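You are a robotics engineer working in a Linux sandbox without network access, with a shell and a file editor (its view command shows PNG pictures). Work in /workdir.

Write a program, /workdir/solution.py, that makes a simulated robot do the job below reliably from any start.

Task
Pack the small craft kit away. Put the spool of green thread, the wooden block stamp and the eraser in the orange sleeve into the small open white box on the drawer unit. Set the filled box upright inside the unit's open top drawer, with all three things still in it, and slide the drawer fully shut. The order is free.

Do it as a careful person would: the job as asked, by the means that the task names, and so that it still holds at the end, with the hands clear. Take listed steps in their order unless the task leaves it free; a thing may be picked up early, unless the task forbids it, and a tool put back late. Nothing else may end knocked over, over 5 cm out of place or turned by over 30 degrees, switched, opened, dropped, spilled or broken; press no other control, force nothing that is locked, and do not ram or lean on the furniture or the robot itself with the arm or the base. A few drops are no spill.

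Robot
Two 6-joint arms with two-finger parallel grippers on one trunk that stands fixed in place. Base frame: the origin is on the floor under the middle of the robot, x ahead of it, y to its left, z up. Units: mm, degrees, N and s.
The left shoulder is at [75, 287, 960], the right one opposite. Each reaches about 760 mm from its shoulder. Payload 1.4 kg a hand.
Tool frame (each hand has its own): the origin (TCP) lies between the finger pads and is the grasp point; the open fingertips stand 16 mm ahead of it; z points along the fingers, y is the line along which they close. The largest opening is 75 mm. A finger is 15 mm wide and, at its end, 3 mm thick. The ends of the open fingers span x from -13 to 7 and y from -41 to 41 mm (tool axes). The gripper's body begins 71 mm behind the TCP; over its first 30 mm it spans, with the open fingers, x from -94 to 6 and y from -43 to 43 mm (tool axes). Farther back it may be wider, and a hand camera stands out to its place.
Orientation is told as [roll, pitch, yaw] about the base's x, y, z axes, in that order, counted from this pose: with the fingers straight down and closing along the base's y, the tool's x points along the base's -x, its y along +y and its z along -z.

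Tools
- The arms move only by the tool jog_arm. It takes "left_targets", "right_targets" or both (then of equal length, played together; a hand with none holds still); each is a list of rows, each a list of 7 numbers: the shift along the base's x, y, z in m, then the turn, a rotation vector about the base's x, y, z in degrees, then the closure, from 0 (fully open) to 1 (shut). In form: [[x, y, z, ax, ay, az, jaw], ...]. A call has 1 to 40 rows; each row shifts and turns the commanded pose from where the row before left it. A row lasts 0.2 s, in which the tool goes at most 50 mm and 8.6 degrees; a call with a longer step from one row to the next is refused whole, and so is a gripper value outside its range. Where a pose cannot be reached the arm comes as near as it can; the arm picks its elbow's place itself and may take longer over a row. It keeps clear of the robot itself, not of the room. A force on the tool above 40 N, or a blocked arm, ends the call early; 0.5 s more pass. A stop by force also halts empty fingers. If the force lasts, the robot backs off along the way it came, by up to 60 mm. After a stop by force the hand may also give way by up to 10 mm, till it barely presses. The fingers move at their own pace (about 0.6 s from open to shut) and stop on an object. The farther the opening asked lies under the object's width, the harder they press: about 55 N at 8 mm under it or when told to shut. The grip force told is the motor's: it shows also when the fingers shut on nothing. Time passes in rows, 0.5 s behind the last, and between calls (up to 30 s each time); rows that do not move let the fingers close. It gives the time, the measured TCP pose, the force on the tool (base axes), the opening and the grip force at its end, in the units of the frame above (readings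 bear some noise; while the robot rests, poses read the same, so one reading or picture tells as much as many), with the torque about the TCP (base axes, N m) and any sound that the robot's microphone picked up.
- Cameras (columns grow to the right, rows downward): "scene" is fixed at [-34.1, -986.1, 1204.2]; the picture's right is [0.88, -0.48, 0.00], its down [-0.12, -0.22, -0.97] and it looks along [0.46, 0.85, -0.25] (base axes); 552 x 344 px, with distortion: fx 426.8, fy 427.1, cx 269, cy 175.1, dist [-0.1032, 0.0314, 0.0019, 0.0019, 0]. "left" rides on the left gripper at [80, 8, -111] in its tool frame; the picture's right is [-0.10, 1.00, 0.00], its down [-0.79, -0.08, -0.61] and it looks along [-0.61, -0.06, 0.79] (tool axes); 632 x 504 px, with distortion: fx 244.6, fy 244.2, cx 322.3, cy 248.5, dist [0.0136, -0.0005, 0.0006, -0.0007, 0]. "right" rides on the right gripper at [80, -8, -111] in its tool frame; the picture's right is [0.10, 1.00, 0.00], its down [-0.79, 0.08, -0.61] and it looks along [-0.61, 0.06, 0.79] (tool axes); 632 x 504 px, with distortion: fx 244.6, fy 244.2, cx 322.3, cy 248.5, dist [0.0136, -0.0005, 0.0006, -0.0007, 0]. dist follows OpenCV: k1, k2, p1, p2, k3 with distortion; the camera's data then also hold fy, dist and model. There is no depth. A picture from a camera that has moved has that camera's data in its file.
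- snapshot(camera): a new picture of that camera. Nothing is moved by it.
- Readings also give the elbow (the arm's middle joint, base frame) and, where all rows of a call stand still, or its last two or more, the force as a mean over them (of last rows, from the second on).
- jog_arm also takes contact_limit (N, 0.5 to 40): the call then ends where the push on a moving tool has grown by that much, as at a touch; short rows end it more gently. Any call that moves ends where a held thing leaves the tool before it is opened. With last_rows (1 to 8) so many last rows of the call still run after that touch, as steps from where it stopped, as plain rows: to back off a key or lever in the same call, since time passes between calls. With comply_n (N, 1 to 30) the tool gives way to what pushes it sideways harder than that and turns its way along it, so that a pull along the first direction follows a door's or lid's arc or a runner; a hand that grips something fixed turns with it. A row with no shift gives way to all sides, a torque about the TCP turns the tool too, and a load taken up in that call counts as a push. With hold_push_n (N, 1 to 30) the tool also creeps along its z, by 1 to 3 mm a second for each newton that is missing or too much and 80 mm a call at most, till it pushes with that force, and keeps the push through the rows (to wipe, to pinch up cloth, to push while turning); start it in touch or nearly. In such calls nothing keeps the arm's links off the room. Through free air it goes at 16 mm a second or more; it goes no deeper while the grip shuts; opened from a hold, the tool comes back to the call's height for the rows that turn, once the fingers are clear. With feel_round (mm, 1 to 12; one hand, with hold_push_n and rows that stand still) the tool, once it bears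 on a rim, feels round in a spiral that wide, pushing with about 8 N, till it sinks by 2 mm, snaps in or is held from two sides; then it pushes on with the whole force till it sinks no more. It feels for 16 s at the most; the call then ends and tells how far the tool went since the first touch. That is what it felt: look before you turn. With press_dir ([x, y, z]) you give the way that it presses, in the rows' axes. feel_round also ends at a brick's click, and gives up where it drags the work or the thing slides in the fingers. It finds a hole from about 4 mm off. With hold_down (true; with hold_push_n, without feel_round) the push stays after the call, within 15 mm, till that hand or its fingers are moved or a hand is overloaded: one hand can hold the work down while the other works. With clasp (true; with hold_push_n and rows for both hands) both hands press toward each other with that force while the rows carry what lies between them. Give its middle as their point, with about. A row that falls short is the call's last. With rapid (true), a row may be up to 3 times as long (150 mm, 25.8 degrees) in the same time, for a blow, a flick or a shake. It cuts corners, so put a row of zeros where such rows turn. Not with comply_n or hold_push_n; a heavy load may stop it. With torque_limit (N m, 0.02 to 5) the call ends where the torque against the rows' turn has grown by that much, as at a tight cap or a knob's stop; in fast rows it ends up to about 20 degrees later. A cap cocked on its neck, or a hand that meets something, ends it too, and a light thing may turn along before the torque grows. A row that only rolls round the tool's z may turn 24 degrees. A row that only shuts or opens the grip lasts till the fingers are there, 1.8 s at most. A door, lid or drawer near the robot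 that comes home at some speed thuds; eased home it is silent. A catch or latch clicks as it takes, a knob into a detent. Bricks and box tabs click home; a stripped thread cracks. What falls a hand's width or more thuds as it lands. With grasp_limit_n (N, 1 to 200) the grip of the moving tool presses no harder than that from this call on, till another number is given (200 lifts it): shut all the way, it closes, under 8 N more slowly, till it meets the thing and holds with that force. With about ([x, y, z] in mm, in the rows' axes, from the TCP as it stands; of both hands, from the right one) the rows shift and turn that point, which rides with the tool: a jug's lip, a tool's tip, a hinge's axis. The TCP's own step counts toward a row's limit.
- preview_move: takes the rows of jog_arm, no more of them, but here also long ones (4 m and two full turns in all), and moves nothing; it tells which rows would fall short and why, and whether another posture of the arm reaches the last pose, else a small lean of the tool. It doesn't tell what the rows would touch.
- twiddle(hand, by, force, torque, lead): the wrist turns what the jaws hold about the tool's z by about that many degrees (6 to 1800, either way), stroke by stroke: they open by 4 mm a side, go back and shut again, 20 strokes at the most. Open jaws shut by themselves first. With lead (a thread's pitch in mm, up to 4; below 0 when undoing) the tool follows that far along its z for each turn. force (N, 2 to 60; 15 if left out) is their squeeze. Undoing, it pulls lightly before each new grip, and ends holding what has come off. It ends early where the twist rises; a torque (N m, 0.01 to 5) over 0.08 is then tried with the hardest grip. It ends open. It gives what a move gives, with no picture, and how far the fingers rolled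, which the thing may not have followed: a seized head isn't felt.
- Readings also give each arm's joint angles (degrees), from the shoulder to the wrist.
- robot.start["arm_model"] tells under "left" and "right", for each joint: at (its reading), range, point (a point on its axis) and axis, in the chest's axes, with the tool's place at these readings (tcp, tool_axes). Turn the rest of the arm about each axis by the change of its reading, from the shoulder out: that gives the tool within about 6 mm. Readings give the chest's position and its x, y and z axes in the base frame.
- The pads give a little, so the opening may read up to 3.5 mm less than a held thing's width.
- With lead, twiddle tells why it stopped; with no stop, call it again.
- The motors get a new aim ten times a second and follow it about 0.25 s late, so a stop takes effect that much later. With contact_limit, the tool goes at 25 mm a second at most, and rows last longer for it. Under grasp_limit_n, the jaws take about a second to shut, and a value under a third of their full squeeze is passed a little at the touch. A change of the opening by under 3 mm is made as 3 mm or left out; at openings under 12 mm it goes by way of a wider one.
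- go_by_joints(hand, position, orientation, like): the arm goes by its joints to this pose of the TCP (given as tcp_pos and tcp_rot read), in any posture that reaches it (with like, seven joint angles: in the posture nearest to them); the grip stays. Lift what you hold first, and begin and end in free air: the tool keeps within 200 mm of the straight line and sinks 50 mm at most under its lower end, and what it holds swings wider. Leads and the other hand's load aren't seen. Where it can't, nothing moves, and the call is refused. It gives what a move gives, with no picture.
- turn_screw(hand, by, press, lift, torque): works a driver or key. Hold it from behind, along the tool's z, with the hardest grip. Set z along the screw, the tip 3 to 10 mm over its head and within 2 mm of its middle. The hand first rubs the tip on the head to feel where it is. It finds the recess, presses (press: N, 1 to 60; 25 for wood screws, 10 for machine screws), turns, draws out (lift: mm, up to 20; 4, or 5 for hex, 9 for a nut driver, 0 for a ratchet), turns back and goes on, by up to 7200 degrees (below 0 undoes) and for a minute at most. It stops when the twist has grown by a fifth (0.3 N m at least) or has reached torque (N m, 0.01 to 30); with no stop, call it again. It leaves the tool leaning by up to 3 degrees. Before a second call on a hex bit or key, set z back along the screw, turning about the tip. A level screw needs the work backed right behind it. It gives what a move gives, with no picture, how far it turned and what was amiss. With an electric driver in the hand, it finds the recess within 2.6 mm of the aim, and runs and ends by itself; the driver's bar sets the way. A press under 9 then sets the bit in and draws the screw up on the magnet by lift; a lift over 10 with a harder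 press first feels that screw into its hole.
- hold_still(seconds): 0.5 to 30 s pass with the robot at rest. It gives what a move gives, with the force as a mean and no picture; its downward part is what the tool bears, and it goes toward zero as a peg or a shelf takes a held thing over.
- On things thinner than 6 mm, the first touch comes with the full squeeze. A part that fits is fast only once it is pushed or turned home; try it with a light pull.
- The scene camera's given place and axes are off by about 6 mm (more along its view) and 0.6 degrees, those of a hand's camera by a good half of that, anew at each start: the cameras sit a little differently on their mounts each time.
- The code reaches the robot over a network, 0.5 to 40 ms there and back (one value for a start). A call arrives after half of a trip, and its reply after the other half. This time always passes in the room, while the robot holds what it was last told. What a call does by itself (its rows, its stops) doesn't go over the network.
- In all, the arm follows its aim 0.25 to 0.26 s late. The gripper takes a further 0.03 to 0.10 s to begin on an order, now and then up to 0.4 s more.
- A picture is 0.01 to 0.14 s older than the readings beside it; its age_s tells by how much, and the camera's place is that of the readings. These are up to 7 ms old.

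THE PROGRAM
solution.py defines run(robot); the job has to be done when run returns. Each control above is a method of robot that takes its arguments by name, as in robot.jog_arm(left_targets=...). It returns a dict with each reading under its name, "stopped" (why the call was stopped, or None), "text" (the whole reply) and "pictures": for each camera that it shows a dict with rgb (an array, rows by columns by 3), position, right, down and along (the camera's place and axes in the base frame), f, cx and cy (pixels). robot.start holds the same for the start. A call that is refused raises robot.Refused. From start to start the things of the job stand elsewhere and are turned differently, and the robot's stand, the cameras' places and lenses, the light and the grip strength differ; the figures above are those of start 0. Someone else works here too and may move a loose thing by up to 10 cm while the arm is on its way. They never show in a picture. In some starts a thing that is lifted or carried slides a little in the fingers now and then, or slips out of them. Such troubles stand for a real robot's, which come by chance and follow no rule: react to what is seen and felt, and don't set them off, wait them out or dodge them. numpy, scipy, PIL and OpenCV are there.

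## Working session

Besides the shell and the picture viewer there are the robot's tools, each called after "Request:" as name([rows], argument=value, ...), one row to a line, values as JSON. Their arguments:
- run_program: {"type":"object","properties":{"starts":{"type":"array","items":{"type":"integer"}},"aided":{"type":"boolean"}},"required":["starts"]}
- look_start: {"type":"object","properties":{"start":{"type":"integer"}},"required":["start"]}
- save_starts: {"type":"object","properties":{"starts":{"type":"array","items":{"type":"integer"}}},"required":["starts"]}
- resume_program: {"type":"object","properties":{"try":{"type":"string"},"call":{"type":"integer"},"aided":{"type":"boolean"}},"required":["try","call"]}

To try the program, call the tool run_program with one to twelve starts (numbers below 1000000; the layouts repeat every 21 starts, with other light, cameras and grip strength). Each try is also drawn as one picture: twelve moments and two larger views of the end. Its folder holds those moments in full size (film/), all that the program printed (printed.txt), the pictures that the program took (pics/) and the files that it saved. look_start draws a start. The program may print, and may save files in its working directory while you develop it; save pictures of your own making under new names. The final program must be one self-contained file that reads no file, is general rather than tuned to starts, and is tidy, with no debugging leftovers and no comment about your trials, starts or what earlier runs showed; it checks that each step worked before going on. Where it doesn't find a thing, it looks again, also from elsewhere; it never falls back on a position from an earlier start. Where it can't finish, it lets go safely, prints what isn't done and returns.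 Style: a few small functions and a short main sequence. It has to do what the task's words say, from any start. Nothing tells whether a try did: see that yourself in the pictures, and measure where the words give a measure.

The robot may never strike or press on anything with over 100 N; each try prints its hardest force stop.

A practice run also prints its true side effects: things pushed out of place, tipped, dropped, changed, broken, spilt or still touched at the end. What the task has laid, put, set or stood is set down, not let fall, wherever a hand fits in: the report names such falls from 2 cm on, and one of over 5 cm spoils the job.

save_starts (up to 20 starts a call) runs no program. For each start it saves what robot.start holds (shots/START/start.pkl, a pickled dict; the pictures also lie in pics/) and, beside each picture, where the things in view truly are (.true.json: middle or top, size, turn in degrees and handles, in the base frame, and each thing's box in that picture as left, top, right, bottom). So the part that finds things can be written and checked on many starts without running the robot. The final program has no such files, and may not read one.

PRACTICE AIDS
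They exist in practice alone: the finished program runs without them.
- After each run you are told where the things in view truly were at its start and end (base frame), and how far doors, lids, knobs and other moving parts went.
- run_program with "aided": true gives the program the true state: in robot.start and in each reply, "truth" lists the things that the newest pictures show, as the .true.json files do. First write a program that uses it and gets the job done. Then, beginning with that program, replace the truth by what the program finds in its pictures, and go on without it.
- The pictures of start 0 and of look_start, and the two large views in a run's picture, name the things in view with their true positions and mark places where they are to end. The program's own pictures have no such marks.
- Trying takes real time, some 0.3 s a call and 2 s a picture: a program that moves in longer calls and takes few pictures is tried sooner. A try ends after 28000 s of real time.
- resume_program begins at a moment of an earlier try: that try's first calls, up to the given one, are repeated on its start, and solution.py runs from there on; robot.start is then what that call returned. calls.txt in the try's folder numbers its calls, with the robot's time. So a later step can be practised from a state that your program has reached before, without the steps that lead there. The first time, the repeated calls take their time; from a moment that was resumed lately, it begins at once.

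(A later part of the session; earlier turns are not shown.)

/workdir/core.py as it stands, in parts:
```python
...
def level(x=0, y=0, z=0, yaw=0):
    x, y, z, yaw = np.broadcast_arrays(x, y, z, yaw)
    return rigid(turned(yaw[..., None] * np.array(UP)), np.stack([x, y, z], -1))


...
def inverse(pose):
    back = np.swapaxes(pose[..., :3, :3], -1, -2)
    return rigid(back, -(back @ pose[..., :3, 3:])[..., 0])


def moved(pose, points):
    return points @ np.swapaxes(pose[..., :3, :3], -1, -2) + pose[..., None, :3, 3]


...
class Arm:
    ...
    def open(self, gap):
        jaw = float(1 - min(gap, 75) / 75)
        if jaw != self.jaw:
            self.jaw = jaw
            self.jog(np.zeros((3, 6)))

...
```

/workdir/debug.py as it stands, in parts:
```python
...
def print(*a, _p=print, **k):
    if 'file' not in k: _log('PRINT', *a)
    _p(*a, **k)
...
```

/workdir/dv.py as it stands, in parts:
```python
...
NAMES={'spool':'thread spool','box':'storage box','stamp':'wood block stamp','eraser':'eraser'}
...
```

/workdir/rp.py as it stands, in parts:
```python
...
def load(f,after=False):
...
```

Request:
run_program(starts=[400,401,402,403,404,405,406,407,408,409,410,411], aided=true)

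```text
start 400: the program ran to its end; ended at 354 s after 203 calls; force stops 0; side effects: none; picture: runs/035_start400/film.png
truly, at the start (base frame, mm): thread spool middle [684.0, -128.0, 801.0], turned 43.0 degrees; storage box middle [708.0, 14.0, 802.0], turned -7.0 degrees; wood block stamp middle [612.0, -110.0, 793.0], turned 28.0 degrees; eraser middle [696.0, 168.0, 786.0], turned 136.0 degrees; top craft drawer unit drawer inside top [541.0, 20.0, 649.0], turned -90.0 degrees; top craft drawer unit drawer middle [458.0, 20.0, 680.0], slid to 240.0 (shut 0.0, open 335.0); punch plunger middle [459.0, -330.0, 800.0], slid to -0.0 (shut 0.0, open 16.0); punch lever middle [491.0, -330.0, 808.0], turned to -9.0 degrees (shut -9.0, open 2.0); orange card strip middle [475.0, -540.0, 760.0], its own corners [[407.0, -569.0, 760.0], [547.0, -556.0, 760.0], [543.0, -512.0, 760.0], [403.0, -524.0, 760.0]], 100% lying open; circle punch middle [491.0, -330.0, 784.0], turned -90.0 degrees; brown kraft card middle [485.0, -665.0, 760.0], its own corners [[408.0, -714.0, 760.0], [556.0, -721.0, 760.0], [562.0, -617.0, 760.0], [414.0, -609.0, 760.0]], 100% lying open; press crank middle [649.0, -485.0, 863.0], turned to 0.0 degrees (shut 0.0, open 360.0)
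truly, at the end (base frame, mm): thread spool middle [742.0, 59.0, 674.0], turned 146.0 degrees; storage box middle [709.0, 73.0, 671.0], turned 133.0 degrees; wood block stamp middle [700.0, 65.0, 674.0], turned 145.0 degrees; eraser middle [685.0, 90.0, 659.0], turned -125.0 degrees; top craft drawer unit drawer inside top [781.0, 20.0, 649.0], turned -90.0 degrees; top craft drawer unit drawer middle [698.0, 20.0, 680.0], slid to 0.0 (shut 0.0, open 335.0); punch plunger middle [459.0, -330.0, 800.0], slid to -0.0 (shut 0.0, open 16.0); punch lever middle [491.0, -330.0, 808.0], turned to -9.0 degrees (shut -9.0, open 2.0); circle punch middle [491.0, -330.0, 784.0], turned -90.0 degrees; orange card strip middle [475.0, -540.0, 760.0], its own corners [[407.0, -569.0, 760.0], [547.0, -556.0, 760.0], [543.0, -512.0, 760.0], [403.0, -524.0, 760.0]], 100% lying open
truly, parts that move: top craft drawer unit drawer slides from 0 (shut) to 335 (open) mm: 240 at the start, -0 to 240 on the way, 0 at the end; punch plunger slides from 0 (shut) to 16 (open) mm: -0 at the start, -0 to -0 on the way, -0 at the end; punch lever turns from -9 (shut) to 2 (open) degrees: -9 at the start, -9 to -9 on the way, -9 at the end; press crank turns from 0 (shut) to 360 (open) degrees: 0 at the start, 0 to 0 on the way, 0 at the end; second craft drawer unit drawer slides from 0 (shut) to 335 (open) mm: 0 at the start, 0 to 0 on the way, 0 at the end; third craft drawer unit drawer slides from 0 (shut) to 335 (open) mm: 0 at the start, 0 to 0 on the way, 0 at the end; press roller turns from 0 (shut) to 360 (open) degrees: 0 at the start, 0 to 0 on the way, 0 at the end; stapler arm turns from 0 (shut) to 9 (open) degrees: -0 at the start, -0 to -0 on the way, -0 at the end
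The kit is packed away.

start 401: the program ran to its end; ended at 284 s after 151 calls; force stops 0; side effects: none; picture: runs/035_start401/film.png
truly, at the start (base frame, mm): thread spool middle [720.0, 467.0, 801.0], turned -62.0 degrees; storage box middle [528.0, 498.0, 802.0], turned 100.0 degrees; wood block stamp middle [557.0, 307.0, 793.0], turned 154.0 degrees; eraser middle [479.0, 617.0, 786.0], turned -158.0 degrees; top craft drawer unit drawer inside top [439.0, 326.0, 649.0], turned -45.0 degrees; top craft drawer unit drawer middle [381.0, 267.0, 680.0], slid to 240.0 (shut 0.0, open 335.0); punch plunger middle [629.0, 21.0, 800.0], slid to -0.0 (shut 0.0, open 16.0); punch lever middle [651.0, 43.0, 808.0], turned to -9.0 degrees (shut -9.0, open 2.0)
truly, at the end (base frame, mm): top craft drawer unit drawer middle [550.0, 437.0, 680.0], slid to -0.0 (shut 0.0, open 335.0); punch plunger middle [629.0, 21.0, 800.0], slid to -0.0 (shut 0.0, open 16.0); punch lever middle [651.0, 43.0, 808.0], turned to -9.0 degrees (shut -9.0, open 2.0); circle punch middle [651.0, 43.0, 784.0], turned -45.0 degrees
truly, parts that move: top craft drawer unit drawer slides from 0 (shut) to 335 (open) mm: 240 at the start, 0 to 240 on the way, -0 at the end; punch plunger slides from 0 (shut) to 16 (open) mm: -0 at the start, -0 to -0 on the way, -0 at the end; punch lever turns from -9 (shut) to 2 (open) degrees: -9 at the start, -9 to -9 on the way, -9 at the end; second craft drawer unit drawer slides from 0 (shut) to 335 (open) mm: 0 at the start, 0 to 0 on the way, 0 at the end; stapler arm turns from 0 (shut) to 9 (open) degrees: -0 at the start, -0 to -0 on the way, -0 at the end; press roller turns from 0 (shut) to 360 (open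) degrees: 0 at the start, 0 to 0 on the way, 0 at the end; press crank turns from 0 (shut) to 360 (open) degrees: 0 at the start, 0 to 0 on the way, 0 at the end; third craft drawer unit drawer slides from 0 (shut) to 335 (open) mm: 0 at the start, 0 to 0 on the way, 0 at the end
Starting afresh: the eraser lies elsewhere now
The kit is packed away.

start 402: the program ran to its end; ended at 400 s after 224 calls; force stops 0; side effects: none; picture: runs/035_start402/film.png
truly, at the start (base frame, mm): thread spool middle [804.0, -103.0, 801.0], turned 154.0 degrees; storage box middle [604.0, -7.0, 802.0], turned -81.0 degrees; wood block stamp middle [735.0, -127.0, 793.0], turned -157.0 degrees; eraser middle [667.0, 144.0, 786.0], turned -57.0 degrees; top craft drawer unit drawer inside top [491.0, 20.0, 649.0], turned -90.0 degrees; top craft drawer unit drawer middle [408.0, 20.0, 680.0], slid to 240.0 (shut 0.0, open 335.0); punch plunger middle [409.0, -330.0, 800.0], slid to -0.0 (shut 0.0, open 16.0); punch lever middle [441.0, -330.0, 808.0], turned to -9.0 degrees (shut -9.0, open 2.0); circle punch middle [441.0, -330.0, 784.0], turned -90.0 degrees
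truly, at the end (base frame, mm): top craft drawer unit drawer middle [648.0, 20.0, 680.0], slid to -0.0 (shut 0.0, open 335.0); punch plunger middle [409.0, -330.0, 800.0], slid to -0.0 (shut 0.0, open 16.0); punch lever middle [441.0, -330.0, 808.0], turned to -9.0 degrees (shut -9.0, open 2.0); circle punch middle [441.0, -330.0, 784.0], turned -90.0 degrees; orange card strip middle [425.0, -540.0, 760.0], its own corners [[357.0, -569.0, 760.0], [497.0, -556.0, 760.0], [493.0, -512.0, 760.0], [353.0, -524.0, 760.0]], 100% lying open; press crank middle [599.0, -485.0, 863.0], turned to 0.0 degrees (shut 0.0, open 360.0)
truly, parts that move: top craft drawer unit drawer slides from 0 (shut) to 335 (open) mm: 240 at the start, -0 to 240 on the way, -0 at the end; punch plunger slides from 0 (shut) to 16 (open) mm: -0 at the start, -0 to -0 on the way, -0 at the end; punch lever turns from -9 (shut) to 2 (open) degrees: -9 at the start, -9 to -9 on the way, -9 at the end; press crank turns from 0 (shut) to 360 (open) degrees: 0 at the start, 0 to 0 on the way, 0 at the end; second craft drawer unit drawer slides from 0 (shut) to 335 (open) mm: 0 at the start, 0 to 0 on the way, 0 at the end; stapler arm turns from 0 (shut) to 9 (open) degrees: -0 at the start, -0 to -0 on the way, -0 at the end; press roller turns from 0 (shut) to 360 (open) degrees: 0 at the start, 0 to 0 on the way, 0 at the end; third craft drawer unit drawer slides from 0 (shut) to 335 (open) mm: 0 at the start, 0 to 0 on the way, 0 at the end
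The kit is packed away.

start 403: the program ran to its end; ended at 340 s after 206 calls; force stops 0; side effects: none; picture: runs/035_start403/film.png
truly, at the start (base frame, mm): thread spool middle [709.0, -176.0, 801.0], turned 94.0 degrees; storage box middle [678.0, -19.0, 802.0], turned -137.0 degrees; wood block stamp middle [616.0, -177.0, 793.0], turned 100.0 degrees; eraser middle [730.0, 96.0, 786.0], turned 169.0 degrees; top craft drawer unit drawer inside top [541.0, -30.0, 649.0], turned -90.0 degrees; top craft drawer unit drawer middle [458.0, -30.0, 680.0], slid to 240.0 (shut 0.0, open 335.0); punch plunger middle [459.0, -380.0, 800.0], slid to -0.0 (shut 0.0, open 16.0); punch lever middle [491.0, -380.0, 808.0], turned to -9.0 degrees (shut -9.0, open 2.0); circle punch middle [491.0, -380.0, 784.0], turned -90.0 degrees
truly, at the end (base frame, mm): thread spool middle [727.0, 26.0, 674.0], turned 163.0 degrees; storage box middle [708.0, -3.0, 671.0], turned -120.0 degrees; wood block stamp middle [695.0, -25.0, 666.0], turned -119.0 degrees; eraser middle [695.0, -31.0, 686.0], turned 150.0 degrees; top craft drawer unit drawer middle [698.0, -30.0, 680.0], slid to -0.0 (shut 0.0, open 335.0); punch plunger middle [459.0, -380.0, 800.0], slid to -0.0 (shut 0.0, open 16.0); punch lever middle [491.0, -380.0, 808.0], turned to -9.0 degrees (shut -9.0, open 2.0); circle punch middle [491.0, -380.0, 784.0], turned -90.0 degrees; orange card strip middle [475.0, -590.0, 760.0], its own corners [[407.0, -619.0, 760.0], [547.0, -606.0, 760.0], [543.0, -562.0, 760.0], [403.0, -574.0, 760.0]], 100% lying open
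truly, parts that move: top craft drawer unit drawer slides from 0 (shut) to 335 (open) mm: 240 at the start, -0 to 240 on the way, -0 at the end; punch plunger slides from 0 (shut) to 16 (open) mm: -0 at the start, -0 to -0 on the way, -0 at the end; punch lever turns from -9 (shut) to 2 (open) degrees: -9 at the start, -9 to -9 on the way, -9 at the end; press crank turns from 0 (shut) to 360 (open) degrees: 0 at the start, 0 to 0 on the way, 0 at the end; press roller turns from 0 (shut) to 360 (open) degrees: 0 at the start, 0 to 0 on the way, 0 at the end; stapler arm turns from 0 (shut) to 9 (open) degrees: -0 at the start, -0 to -0 on the way, -0 at the end
The kit is packed away.

start 404: the program ran to its end; ended at 258 s after 145 calls; force stops 0; side effects: none; picture: runs/035_start404/film.png
truly, at the start (base frame, mm): thread spool middle [542.0, 338.0, 801.0], turned 122.0 degrees; storage box middle [629.0, 503.0, 802.0], turned -150.0 degrees; wood block stamp middle [643.0, 304.0, 793.0], turned 157.0 degrees; eraser middle [524.0, 575.0, 786.0], turned 41.0 degrees; top craft drawer unit drawer inside top [439.0, 326.0, 649.0], turned -45.0 degrees; top craft drawer unit drawer middle [381.0, 267.0, 680.0], slid to 240.0 (shut 0.0, open 335.0); punch plunger middle [629.0, 21.0, 800.0], slid to -0.0 (shut 0.0, open 16.0); punch lever middle [651.0, 43.0, 808.0], turned to -9.0 degrees (shut -9.0, open 2.0); circle punch middle [651.0, 43.0, 784.0], turned -45.0 degrees; orange card strip middle [788.0, -117.0, 760.0], its own corners [[761.0, -185.0, 760.0], [851.0, -78.0, 760.0], [816.0, -49.0, 760.0], [726.0, -156.0, 760.0]], 100% lying open
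truly, at the end (base frame, mm): top craft drawer unit drawer middle [550.0, 437.0, 680.0], slid to -0.0 (shut 0.0, open 335.0); punch plunger middle [629.0, 21.0, 800.0], slid to -0.0 (shut 0.0, open 16.0); punch lever middle [651.0, 43.0, 808.0], turned to -9.0 degrees (shut -9.0, open 2.0); circle punch middle [651.0, 43.0, 784.0], turned -45.0 degrees; orange card strip middle [788.0, -117.0, 760.0], its own corners [[761.0, -185.0, 760.0], [851.0, -78.0, 760.0], [816.0, -49.0, 760.0], [726.0, -156.0, 760.0]], 100% lying open
truly, parts that move: top craft drawer unit drawer slides from 0 (shut) to 335 (open) mm: 240 at the start, 0 to 240 on the way, -0 at the end; punch plunger slides from 0 (shut) to 16 (open) mm: -0 at the start, -0 to -0 on the way, -0 at the end; punch lever turns from -9 (shut) to 2 (open) degrees: -9 at the start, -9 to -9 on the way, -9 at the end; second craft drawer unit drawer slides from 0 (shut) to 335 (open) mm: 0 at the start, 0 to 0 on the way, 0 at the end; press crank turns from 0 (shut) to 360 (open) degrees: 0 at the start, 0 to 0 on the way, 0 at the end; press roller turns from 0 (shut) to 360 (open) degrees: 0 at the start, 0 to 0 on the way, 0 at the end; stapler arm turns from 0 (shut) to 9 (open) degrees: -0 at the start, -0 to -0 on the way, -0 at the end; third craft drawer unit drawer slides from 0 (shut) to 335 (open) mm: 0 at the start, 0 to 0 on the way, 0 at the end
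The kit is packed away.

start 405: the program ran to its end; ended at 284 s after 143 calls; force stops 0; side effects: none; picture: runs/035_start405/film.png
truly, at the start (base frame, mm): thread spool middle [683.0, 511.0, 801.0], turned -115.0 degrees; storage box middle [506.0, 486.0, 802.0], turned 36.0 degrees; wood block stamp middle [626.0, 314.0, 793.0], turned -91.0 degrees; eraser middle [433.0, 535.0, 786.0], turned 48.0 degrees; top craft drawer unit drawer inside top [439.0, 326.0, 649.0], turned -45.0 degrees; top craft drawer unit drawer middle [381.0, 267.0, 680.0], slid to 240.0 (shut 0.0, open 335.0); punch plunger middle [629.0, 21.0, 800.0], slid to -0.0 (shut 0.0, open 16.0); punch lever middle [651.0, 43.0, 808.0], turned to -9.0 degrees (shut -9.0, open 2.0)
truly, at the end (base frame, mm): top craft drawer unit drawer middle [550.0, 437.0, 680.0], slid to -0.0 (shut 0.0, open 335.0); punch plunger middle [629.0, 21.0, 800.0], slid to -0.0 (shut 0.0, open 16.0); punch lever middle [651.0, 43.0, 808.0], turned to -9.0 degrees (shut -9.0, open 2.0)
truly, parts that move: top craft drawer unit drawer slides from 0 (shut) to 335 (open) mm: 240 at the start, -0 to 240 on the way, -0 at the end; punch plunger slides from 0 (shut) to 16 (open) mm: -0 at the start, -0 to -0 on the way, -0 at the end; punch lever turns from -9 (shut) to 2 (open) degrees: -9 at the start, -9 to -9 on the way, -9 at the end; second craft drawer unit drawer slides from 0 (shut) to 335 (open) mm: 0 at the start, 0 to 0 on the way, 0 at the end; third craft drawer unit drawer slides from 0 (shut) to 335 (open) mm: 0 at the start, 0 to 0 on the way, 0 at the end; stapler arm turns from 0 (shut) to 9 (open) degrees: -0 at the start, -0 to -0 on the way, -0 at the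 end; press crank turns from 0 (shut) to 360 (open) degrees: 0 at the start, 0 to 0 on the way, 0 at the end; press roller turns from 0 (shut) to 360 (open) degrees: 0 at the start, 0 to 0 on the way, 0 at the end
The kit is packed away.

start 406: the program ran to its end; ended at 612 s after 350 calls; force stops 0; side effects: none; picture: runs/035_start406/film.png
truly, at the start (base frame, mm): thread spool middle [734.0, -218.0, 801.0], turned -173.0 degrees; storage box middle [707.0, -48.0, 802.0], turned -6.0 degrees; wood block stamp middle [734.0, -148.0, 793.0], turned 160.0 degrees; eraser middle [683.0, 158.0, 786.0], turned -176.0 degrees; top craft drawer unit drawer inside top [591.0, -30.0, 649.0], turned -90.0 degrees; top craft drawer unit drawer middle [508.0, -30.0, 680.0], slid to 240.0 (shut 0.0, open 335.0); punch plunger middle [509.0, -380.0, 800.0], slid to -0.0 (shut 0.0, open 16.0); punch lever middle [541.0, -380.0, 808.0], turned to -9.0 degrees (shut -9.0, open 2.0); orange card strip middle [525.0, -590.0, 760.0], its own corners [[457.0, -619.0, 760.0], [597.0, -606.0, 760.0], [593.0, -562.0, 760.0], [453.0, -574.0, 760.0]], 100% lying open; circle punch middle [541.0, -380.0, 784.0], turned -90.0 degrees; brown kraft card middle [535.0, -715.0, 760.0], its own corners [[458.0, -764.0, 760.0], [606.0, -771.0, 760.0], [612.0, -667.0, 760.0], [464.0, -659.0, 760.0]], 100% lying open
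truly, at the end (base frame, mm): thread spool middle [744.0, -100.0, 674.0], turned 162.0 degrees; storage box middle [736.0, -62.0, 671.0], turned -91.0 degrees; wood block stamp middle [723.0, -46.0, 666.0], turned -62.0 degrees; eraser middle [723.0, -45.0, 686.0], turned 96.0 degrees; top craft drawer unit drawer middle [748.0, -30.0, 680.0], slid to -0.0 (shut 0.0, open 335.0); punch plunger middle [509.0, -380.0, 800.0], slid to -0.0 (shut 0.0, open 16.0); punch lever middle [541.0, -380.0, 808.0], turned to -9.0 degrees (shut -9.0, open 2.0); circle punch middle [541.0, -380.0, 784.0], turned -90.0 degrees; orange card strip middle [525.0, -590.0, 760.0], its own corners [[457.0, -619.0, 760.0], [597.0, -606.0, 760.0], [593.0, -562.0, 760.0], [453.0, -574.0, 760.0]], 100% lying open
truly, parts that move: top craft drawer unit drawer slides from 0 (shut) to 335 (open) mm: 240 at the start, -0 to 240 on the way, -0 at the end; punch plunger slides from 0 (shut) to 16 (open) mm: -0 at the start, -0 to -0 on the way, -0 at the end; punch lever turns from -9 (shut) to 2 (open) degrees: -9 at the start, -9 to -9 on the way, -9 at the end; press crank turns from 0 (shut) to 360 (open) degrees: 0 at the start, 0 to 0 on the way, 0 at the end; press roller turns from 0 (shut) to 360 (open) degrees: 0 at the start, 0 to 0 on the way, 0 at the end; stapler arm turns from 0 (shut) to 9 (open) degrees: -0 at the start, -0 to -0 on the way, -0 at the end; second craft drawer unit drawer slides from 0 (shut) to 335 (open) mm: 0 at the start, 0 to 0 on the way, 0 at the end; third craft drawer unit drawer slides from 0 (shut) to 335 (open) mm: 0 at the start, 0 to 0 on the way, 0 at the end
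Starting afresh: the stamp lies elsewhere now
The kit is packed away.

start 407: the program ran to its end; ended at 278 s after 164 calls; force stops 0; side effects: none; picture: runs/035_start407/film.png
truly, at the start (base frame, mm): thread spool middle [731.0, -181.0, 801.0], turned 126.0 degrees; storage box middle [637.0, -27.0, 802.0], turned -163.0 degrees; wood block stamp middle [500.0, -44.0, 793.0], turned 89.0 degrees; eraser middle [552.0, 132.0, 786.0], turned -132.0 degrees; top craft drawer unit drawer inside top [441.0, -30.0, 649.0], turned -90.0 degrees; top craft drawer unit drawer middle [358.0, -30.0, 680.0], slid to 240.0 (shut 0.0, open 335.0); punch plunger middle [359.0, -380.0, 800.0], slid to -0.0 (shut 0.0, open 16.0); punch lever middle [391.0, -380.0, 808.0], turned to -9.0 degrees (shut -9.0, open 2.0); circle punch middle [391.0, -380.0, 784.0], turned -90.0 degrees
truly, at the end (base frame, mm): storage box middle [588.0, 12.0, 671.0], turned -90.0 degrees; eraser middle [584.0, -12.0, 686.0], turned -90.0 degrees; top craft drawer unit drawer middle [598.0, -30.0, 680.0], slid to -0.0 (shut 0.0, open 335.0); punch plunger middle [359.0, -380.0, 800.0], slid to -0.0 (shut 0.0, open 16.0); punch lever middle [391.0, -380.0, 808.0], turned to -9.0 degrees (shut -9.0, open 2.0); circle punch middle [391.0, -380.0, 784.0], turned -90.0 degrees; press crank middle [549.0, -535.0, 863.0], turned to 0.0 degrees (shut 0.0, open 360.0); orange card strip middle [375.0, -590.0, 760.0], its own corners [[307.0, -619.0, 760.0], [447.0, -606.0, 760.0], [443.0, -562.0, 760.0], [303.0, -574.0, 760.0]], 100% lying open
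truly, parts that move: top craft drawer unit drawer slides from 0 (shut) to 335 (open) mm: 240 at the start, -0 to 240 on the way, -0 at the end; punch plunger slides from 0 (shut) to 16 (open) mm: -0 at the start, -0 to -0 on the way, -0 at the end; punch lever turns from -9 (shut) to 2 (open) degrees: -9 at the start, -9 to -9 on the way, -9 at the end; stapler arm turns from 0 (shut) to 9 (open) degrees: -0 at the start, -0 to -0 on the way, -0 at the end; press roller turns from 0 (shut) to 360 (open) degrees: 0 at the start, 0 to 0 on the way, 0 at the end; press crank turns from 0 (shut) to 360 (open) degrees: 0 at the start, 0 to 0 on the way, 0 at the end
The kit is packed away.

start 408: the program ran to its end; ended at 348 s after 192 calls; force stops 0; side effects: none; picture: runs/035_start408/film.png
truly, at the start (base frame, mm): thread spool middle [674.0, -242.0, 801.0], turned -93.0 degrees; storage box middle [715.0, -45.0, 802.0], turned 158.0 degrees; wood block stamp middle [566.0, -253.0, 793.0], turned 32.0 degrees; eraser middle [618.0, 72.0, 786.0], turned 15.0 degrees; top craft drawer unit drawer inside top [491.0, -80.0, 649.0], turned -90.0 degrees; top craft drawer unit drawer middle [408.0, -80.0, 680.0], slid to 240.0 (shut 0.0, open 335.0); punch plunger middle [409.0, -430.0, 800.0], slid to -0.0 (shut 0.0, open 16.0); punch lever middle [441.0, -430.0, 808.0], turned to -9.0 degrees (shut -9.0, open 2.0); circle punch middle [441.0, -430.0, 784.0], turned -90.0 degrees
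truly, at the end (base frame, mm): thread spool middle [678.0, -42.0, 674.0], turned -9.0 degrees; storage box middle [667.0, -69.0, 671.0], turned -90.0 degrees; wood block stamp middle [666.0, -94.0, 666.0], turned 90.0 degrees; eraser middle [670.0, -90.0, 686.0], turned 21.0 degrees; top craft drawer unit drawer middle [648.0, -80.0, 680.0], slid to -0.0 (shut 0.0, open 335.0); punch lever middle [441.0, -430.0, 808.0], turned to -9.0 degrees (shut -9.0, open 2.0); circle punch middle [441.0, -430.0, 784.0], turned -90.0 degrees
truly, parts that move: top craft drawer unit drawer slides from 0 (shut) to 335 (open) mm: 240 at the start, -0 to 240 on the way, -0 at the end; punch plunger slides from 0 (shut) to 16 (open) mm: -0 at the start, -0 to -0 on the way, -0 at the end; punch lever turns from -9 (shut) to 2 (open) degrees: -9 at the start, -9 to -9 on the way, -9 at the end; press crank turns from 0 (shut) to 360 (open) degrees: 0 at the start, 0 to 0 on the way, 0 at the end; press roller turns from 0 (shut) to 360 (open) degrees: 0 at the start, 0 to 0 on the way, 0 at the end; second craft drawer unit drawer slides from 0 (shut) to 335 (open) mm: 0 at the start, 0 to 0 on the way, 0 at the end; stapler arm turns from 0 (shut) to 9 (open) degrees: -0 at the start, -0 to -0 on the way, -0 at the end; third craft drawer unit drawer slides from 0 (shut) to 335 (open) mm: 0 at the start, 0 to 0 on the way, 0 at the end
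The kit is packed away.

start 409: the program ran to its end; ended at 258 s after 140 calls; force stops 0; side effects: none; picture: runs/035_start409/film.png
truly, at the start (base frame, mm): thread spool middle [733.0, 442.0, 801.0], turned 102.0 degrees; storage box middle [424.0, 490.0, 802.0], turned 142.0 degrees; wood block stamp middle [626.0, 268.0, 793.0], turned 162.0 degrees; eraser middle [504.0, 579.0, 786.0], turned 74.0 degrees; top craft drawer unit drawer inside top [439.0, 326.0, 649.0], turned -45.0 degrees; top craft drawer unit drawer middle [381.0, 267.0, 680.0], slid to 240.0 (shut 0.0, open 335.0); punch plunger middle [629.0, 21.0, 800.0], slid to -0.0 (shut 0.0, open 16.0); punch lever middle [651.0, 43.0, 808.0], turned to -9.0 degrees (shut -9.0, open 2.0); circle punch middle [651.0, 43.0, 784.0], turned -45.0 degrees; orange card strip middle [788.0, -117.0, 760.0], its own corners [[761.0, -185.0, 760.0], [851.0, -78.0, 760.0], [816.0, -49.0, 760.0], [726.0, -156.0, 760.0]], 100% lying open
truly, at the end (base frame, mm): top craft drawer unit drawer middle [550.0, 437.0, 680.0], slid to -0.0 (shut 0.0, open 335.0); punch plunger middle [629.0, 21.0, 800.0], slid to -0.0 (shut 0.0, open 16.0); punch lever middle [651.0, 43.0, 808.0], turned to -9.0 degrees (shut -9.0, open 2.0); circle punch middle [651.0, 43.0, 784.0], turned -45.0 degrees; orange card strip middle [788.0, -117.0, 760.0], its own corners [[761.0, -185.0, 760.0], [851.0, -78.0, 760.0], [816.0, -49.0, 760.0], [726.0, -156.0, 760.0]], 100% lying open
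truly, parts that move: top craft drawer unit drawer slides from 0 (shut) to 335 (open) mm: 240 at the start, -0 to 240 on the way, -0 at the end; punch plunger slides from 0 (shut) to 16 (open) mm: -0 at the start, -0 to -0 on the way, -0 at the end; punch lever turns from -9 (shut) to 2 (open) degrees: -9 at the start, -9 to -9 on the way, -9 at the end; second craft drawer unit drawer slides from 0 (shut) to 335 (open) mm: 0 at the start, 0 to 0 on the way, 0 at the end; stapler arm turns from 0 (shut) to 9 (open) degrees: -0 at the start, -0 to -0 on the way, -0 at the end; press roller turns from 0 (shut) to 360 (open) degrees: 0 at the start, 0 to 0 on the way, 0 at the end; press crank turns from 0 (shut) to 360 (open) degrees: 0 at the start, 0 to 0 on the way, 0 at the end; third craft drawer unit drawer slides from 0 (shut) to 335 (open) mm: 0 at the start, 0 to 0 on the way, 0 at the end
The kit is packed away.

start 410: the program ran to its end; ended at 413 s after 213 calls; force stops 0; side effects: none; picture: runs/035_start410/film.png
truly, at the start (base frame, mm): thread spool middle [733.0, -34.0, 801.0], turned 111.0 degrees; storage box middle [609.0, -72.0, 802.0], turned 108.0 degrees; wood block stamp middle [641.0, -193.0, 793.0], turned -6.0 degrees; eraser middle [689.0, 88.0, 786.0], turned -5.0 degrees; top craft drawer unit drawer inside top [491.0, -30.0, 649.0], turned -90.0 degrees; top craft drawer unit drawer middle [408.0, -30.0, 680.0], slid to 240.0 (shut 0.0, open 335.0); punch plunger middle [409.0, -380.0, 800.0], slid to -0.0 (shut 0.0, open 16.0); punch lever middle [441.0, -380.0, 808.0], turned to -9.0 degrees (shut -9.0, open 2.0); circle punch middle [441.0, -380.0, 784.0], turned -90.0 degrees
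truly, at the end (base frame, mm): thread spool middle [645.0, 22.0, 674.0], turned 136.0 degrees; storage box middle [652.0, -17.0, 671.0], turned -89.0 degrees; wood block stamp middle [651.0, -31.0, 666.0], turned 89.0 degrees; eraser middle [652.0, -34.0, 686.0], turned -111.0 degrees; top craft drawer unit drawer middle [648.0, -30.0, 680.0], slid to -0.0 (shut 0.0, open 335.0); punch plunger middle [409.0, -380.0, 800.0], slid to -0.0 (shut 0.0, open 16.0); punch lever middle [441.0, -380.0, 808.0], turned to -9.0 degrees (shut -9.0, open 2.0); circle punch middle [441.0, -380.0, 784.0], turned -90.0 degrees; orange card strip middle [425.0, -590.0, 760.0], its own corners [[357.0, -619.0, 760.0], [497.0, -606.0, 760.0], [493.0, -562.0, 760.0], [353.0, -574.0, 760.0]], 100% lying open; press crank middle [599.0, -535.0, 863.0], turned to 0.0 degrees (shut 0.0, open 360.0)
truly, parts that move: top craft drawer unit drawer slides from 0 (shut) to 335 (open) mm: 240 at the start, -0 to 240 on the way, -0 at the end; punch plunger slides from 0 (shut) to 16 (open) mm: -0 at the start, -0 to -0 on the way, -0 at the end; punch lever turns from -9 (shut) to 2 (open) degrees: -9 at the start, -9 to -9 on the way, -9 at the end; press crank turns from 0 (shut) to 360 (open) degrees: 0 at the start, 0 to 0 on the way, 0 at the end; press roller turns from 0 (shut) to 360 (open) degrees: 0 at the start, 0 to 0 on the way, 0 at the end; stapler arm turns from 0 (shut) to 9 (open) degrees: -0 at the start, -0 to -0 on the way, -0 at the end; second craft drawer unit drawer slides from 0 (shut) to 335 (open) mm: 0 at the start, 0 to 0 on the way, 0 at the end; third craft drawer unit drawer slides from 0 (shut) to 335 (open) mm: 0 at the start, 0 to 0 on the way, 0 at the end
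The kit is packed away.

start 411: the program ran to its end; ended at 652 s after 350 calls; force stops 0; side effects: none; picture: runs/035_start411/film.png
truly, at the start (base frame, mm): thread spool middle [766.0, -74.0, 801.0], turned -90.0 degrees; storage box middle [785.0, 52.0, 802.0], turned -41.0 degrees; wood block stamp middle [606.0, -146.0, 793.0], turned -30.0 degrees; eraser middle [631.0, 60.0, 786.0], turned -119.0 degrees; top craft drawer unit drawer inside top [541.0, -30.0, 649.0], turned -90.0 degrees; top craft drawer unit drawer middle [458.0, -30.0, 680.0], slid to 240.0 (shut 0.0, open 335.0); punch plunger middle [459.0, -380.0, 800.0], slid to -0.0 (shut 0.0, open 16.0); punch lever middle [491.0, -380.0, 808.0], turned to -9.0 degrees (shut -9.0, open 2.0); circle punch middle [491.0, -380.0, 784.0], turned -90.0 degrees
truly, at the end (base frame, mm): thread spool middle [727.0, -61.0, 674.0], turned -128.0 degrees; storage box middle [730.0, -90.0, 671.0], turned -91.0 degrees; wood block stamp middle [743.0, -112.0, 666.0], turned -75.0 degrees; eraser middle [743.0, -113.0, 686.0], turned 105.0 degrees; top craft drawer unit drawer middle [698.0, -30.0, 680.0], slid to -0.0 (shut 0.0, open 335.0); punch plunger middle [459.0, -380.0, 800.0], slid to -0.0 (shut 0.0, open 16.0); punch lever middle [491.0, -380.0, 808.0], turned to -9.0 degrees (shut -9.0, open 2.0); circle punch middle [491.0, -380.0, 784.0], turned -90.0 degrees
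truly, parts that move: top craft drawer unit drawer slides from 0 (shut) to 335 (open) mm: 240 at the start, -0 to 240 on the way, -0 at the end; punch plunger slides from 0 (shut) to 16 (open) mm: -0 at the start, -0 to -0 on the way, -0 at the end; punch lever turns from -9 (shut) to 2 (open) degrees: -9 at the start, -9 to -9 on the way, -9 at the end; stapler arm turns from 0 (shut) to 9 (open) degrees: -0 at the start, -0 to -0 on the way, -0 at the end; press crank turns from 0 (shut) to 360 (open) degrees: 0 at the start, 0 to 0 on the way, 0 at the end; press roller turns from 0 (shut) to 360 (open) degrees: 0 at the start, 0 to 0 on the way, 0 at the end; second craft drawer unit drawer slides from 0 (shut) to 335 (open) mm: 0 at the start, 0 to 0 on the way, 0 at the end
The kit is packed away.
```

```bash
cd /workdir; cat > /tmp/fin.py <<'E'
import sys,glob,pickle; sys.path.insert(0,'/workdir')
from rp import *
for d in sorted(glob.glob(f'runs/{int(sys.argv[1]):03d}_start*')):
    last={}
    for f in sorted(glob.glob(d+'/look*.pkl'),key=lambda f:int(f.split('look')[1][:-4])):
        D=pickle.load(open(f,'rb'))
        if all(NAMES[n] in D['truth'] for n in ('box',)):
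            B=D['truth'][NAMES['box']]; BP=level(*B['centre'],B['yaw'])
            for n in ('stamp','eraser','spool'):
                t=D['truth'].get(NAMES[n])
                if t: last[n]=(f[-6:-4],np.round(moved(inverse(BP),np.array([t['centre']]))[0]).astype(int).tolist())
            last['box']=(f[-6:-4],round(B['centre'][2]))
    print(d,last)
E
python /tmp/fin.py 35; ls runs/035_start401 | head -60; ls runs/035_start401/film runs/035_start401/pics | head -70
```

```text
runs/035_start400 {'stamp': ('34', [4, 13, 3]), 'eraser': ('34', [30, 5, -12]), 'spool': ('34', [-32, -14, 3]), 'box': ('34', 671)}
runs/035_start401 {'stamp': ('29', [-20, -1, -5]), 'eraser': ('29', [-20, -2, 15]), 'spool': ('29', [32, -19, 3]), 'box': ('29', 671)}
runs/035_start402 {'stamp': ('37', [-19, 0, -5]), 'eraser': ('37', [-17, 2, 15]), 'spool': ('37', [27, 15, 3]), 'box': ('37', 671)}
runs/035_start403 {'stamp': ('31', [26, 0, -5]), 'eraser': ('31', [31, 3, 15]), 'spool': ('31', [-35, 2, 3]), 'box': ('31', 671)}
runs/035_start404 {'stamp': ('25', [-20, -12, -5]), 'eraser': ('25', [-22, -11, 15]), 'spool': ('25', [30, 4, 3]), 'box': ('25', 671)}
runs/035_start405 {'stamp': ('25', [-5, 20, 7]), 'eraser': ('25', [-10, 18, -12]), 'spool': ('25', [8, -18, 3]), 'box': ('25', 671)}
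runs/035_start406 {'stamp': ('58', [-16, -13, -5]), 'eraser': ('58', [-17, -13, 15]), 'spool': ('58', [38, 8, 3]), 'box': ('58', 671)}
runs/035_start407 {'stamp': ('28', [21, -2, -5]), 'eraser': ('28', [24, -4, 15]), 'spool': ('28', [-30, -16, 3]), 'box': ('28', 671)}
runs/035_start408 {'stamp': ('35', [25, 0, -5]), 'eraser': ('35', [21, 3, 15]), 'spool': ('35', [-27, 11, 3]), 'box': ('35', 671)}
runs/035_start409 {'stamp': ('26', [22, -5, -5]), 'eraser': ('26', [20, 0, 15]), 'spool': ('26', [-23, -19, 3]), 'box': ('26', 671)}
runs/035_start410 {'stamp': ('38', [15, 0, -5]), 'eraser': ('38', [18, 1, 15]), 'spool': ('38', [-38, -5, 3]), 'box': ('38', 671)}
runs/035_start411 {'stamp': ('55', [22, 13, -5]), 'eraser': ('55', [23, 13, 15]), 'spool': ('55', [-29, -4, 3]), 'box': ('55', 671)}
calls.txt
film
film.png
jogs.pkl
log.txt
look01.jpg
look01.pkl
look02.jpg
look02.pkl
look03.jpg
look03.pkl
look04.jpg
look04.pkl
look05.jpg
look05.pkl
look06.jpg
look06.pkl
look07.jpg
look07.pkl
look08.jpg
look08.pkl
look09.jpg
look09.pkl
look10.jpg
look10.pkl
look11.jpg
look11.pkl
look12.jpg
look12.pkl
look13.jpg
look13.pkl
look14.jpg
look14.pkl
look15.jpg
look15.pkl
look16.jpg
look16.pkl
look17.jpg
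look17.pkl
look18.jpg
look18.pkl
look19.jpg
look19.pkl
look20.jpg
look20.pkl
look21.jpg
look21.pkl
look22.jpg
look22.pkl
look23.jpg
look23.pkl
look24.jpg
look24.pkl
look25.jpg
look25.pkl
look26.jpg
look26.pkl
look27.jpg
look27.pkl
look28.jpg
runs/035_start401/film:
00_0s.png
01_17s.png
02_34s.png
03_56s.png
04_74s.png
05_94s.png
06_121s.png
07_143s.png
08_172s.png
09_203s.png
10_242s.png
11_284s.png

runs/035_start401/pics:
000_left.json
000_left.png
000_right.json
000_right.png
000_scene.json
000_scene.png
001_scene.json
001_scene.png
005_left.json
005_left.png
009_left.json
009_left.png
017_left.json
017_left.png
023_left.json
023_left.png
029_left.json
029_left.png
035_left.json
035_left.png
047_left.json
047_left.png
053_left.json
053_left.png
059_left.json
059_left.png
067_left.json
067_left.png
073_left.json
073_left.png
079_left.json
079_left.png
085_left.json
085_left.png
091_left.json
091_left.png
097_left.json
097_left.png
102_left.json
102_left.png
106_left.json
106_left.png
113_left.json
113_left.png
121_left.json
121_left.png
126_left.json
126_left.png
131_left.json
131_left.png
136_left.json
136_left.png
141_left.json
141_left.png
149_left.json
```

```bash
cd /workdir; cat build.py; python build.py final; awk 'length>120{print FILENAME": "FNR}' solution.py; python -m pyflakes solution.py 2>&1 | head; python - <<'E'
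import ast,re
src=open('/workdir/solution.py').read(); t=ast.parse(src)
names=[]
for n in ast.walk(t):
    if isinstance(n,(ast.FunctionDef,ast.ClassDef)): names.append(n.name)
    if isinstance(n,ast.Name) and isinstance(n.ctx,ast.Store): names.append(n.id)
    if isinstance(n,ast.Attribute) and isinstance(n.ctx,ast.Store): names.append(n.attr)
    if isinstance(n,ast.arg): names.append(n.arg)
print([n for n in set(names) if len(re.findall(r'\b'+n+r'\b',src))<2])
print(len(src.splitlines()))
print(sorted([(n.end_lineno-n.lineno+1,n.name) for n in ast.walk(t) if isinstance(n,ast.FunctionDef)])[-12:])
E
grep -n "open(\|print(\|truth\|pickle" solution.py
```

```text
import glob,sys
core=''.join(open(f).read() for f in sorted(glob.glob('/workdir/parts/p*.py')))
open('/workdir/core.py','w').write(core)
if len(sys.argv)>1:
    open('/workdir/solution.py','w').write(core+''.join('\n'+open(f).read() for f in sys.argv[1:] if f!='final'))
python3.13: No module named pyflakes
['run']
1572
[(22, 'best_drag'), (22, 'let_go'), (22, 'search'), (24, 'refine'), (25, 'read_grip'), (26, 'best_push'), (26, 'carry'), (28, 'shut_drawer'), (30, 'find_unit'), (31, 'look'), (31, 'read_thing'), (33, 'grasps')]
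650:    def open(self, gap):
1279:        arm.open(75)
1348:    arm.open(grasp.gap)
1351:    arm.open(0)
1353:        arm.open(grasp.gap)
1362:    arm.open(arm.gap + 2 * np.clip(room, 4.5, 14))
1402:    arm.open(0)
1426:                    print("In putting back:", trouble)
1522:    arm.open(0)
1554:            print("Starting afresh:", trouble)
1571:        print("Stopped:", trouble)
1572:    print("Not done: " + "; ".join(todo) if todo else "The kit is packed away.")
```

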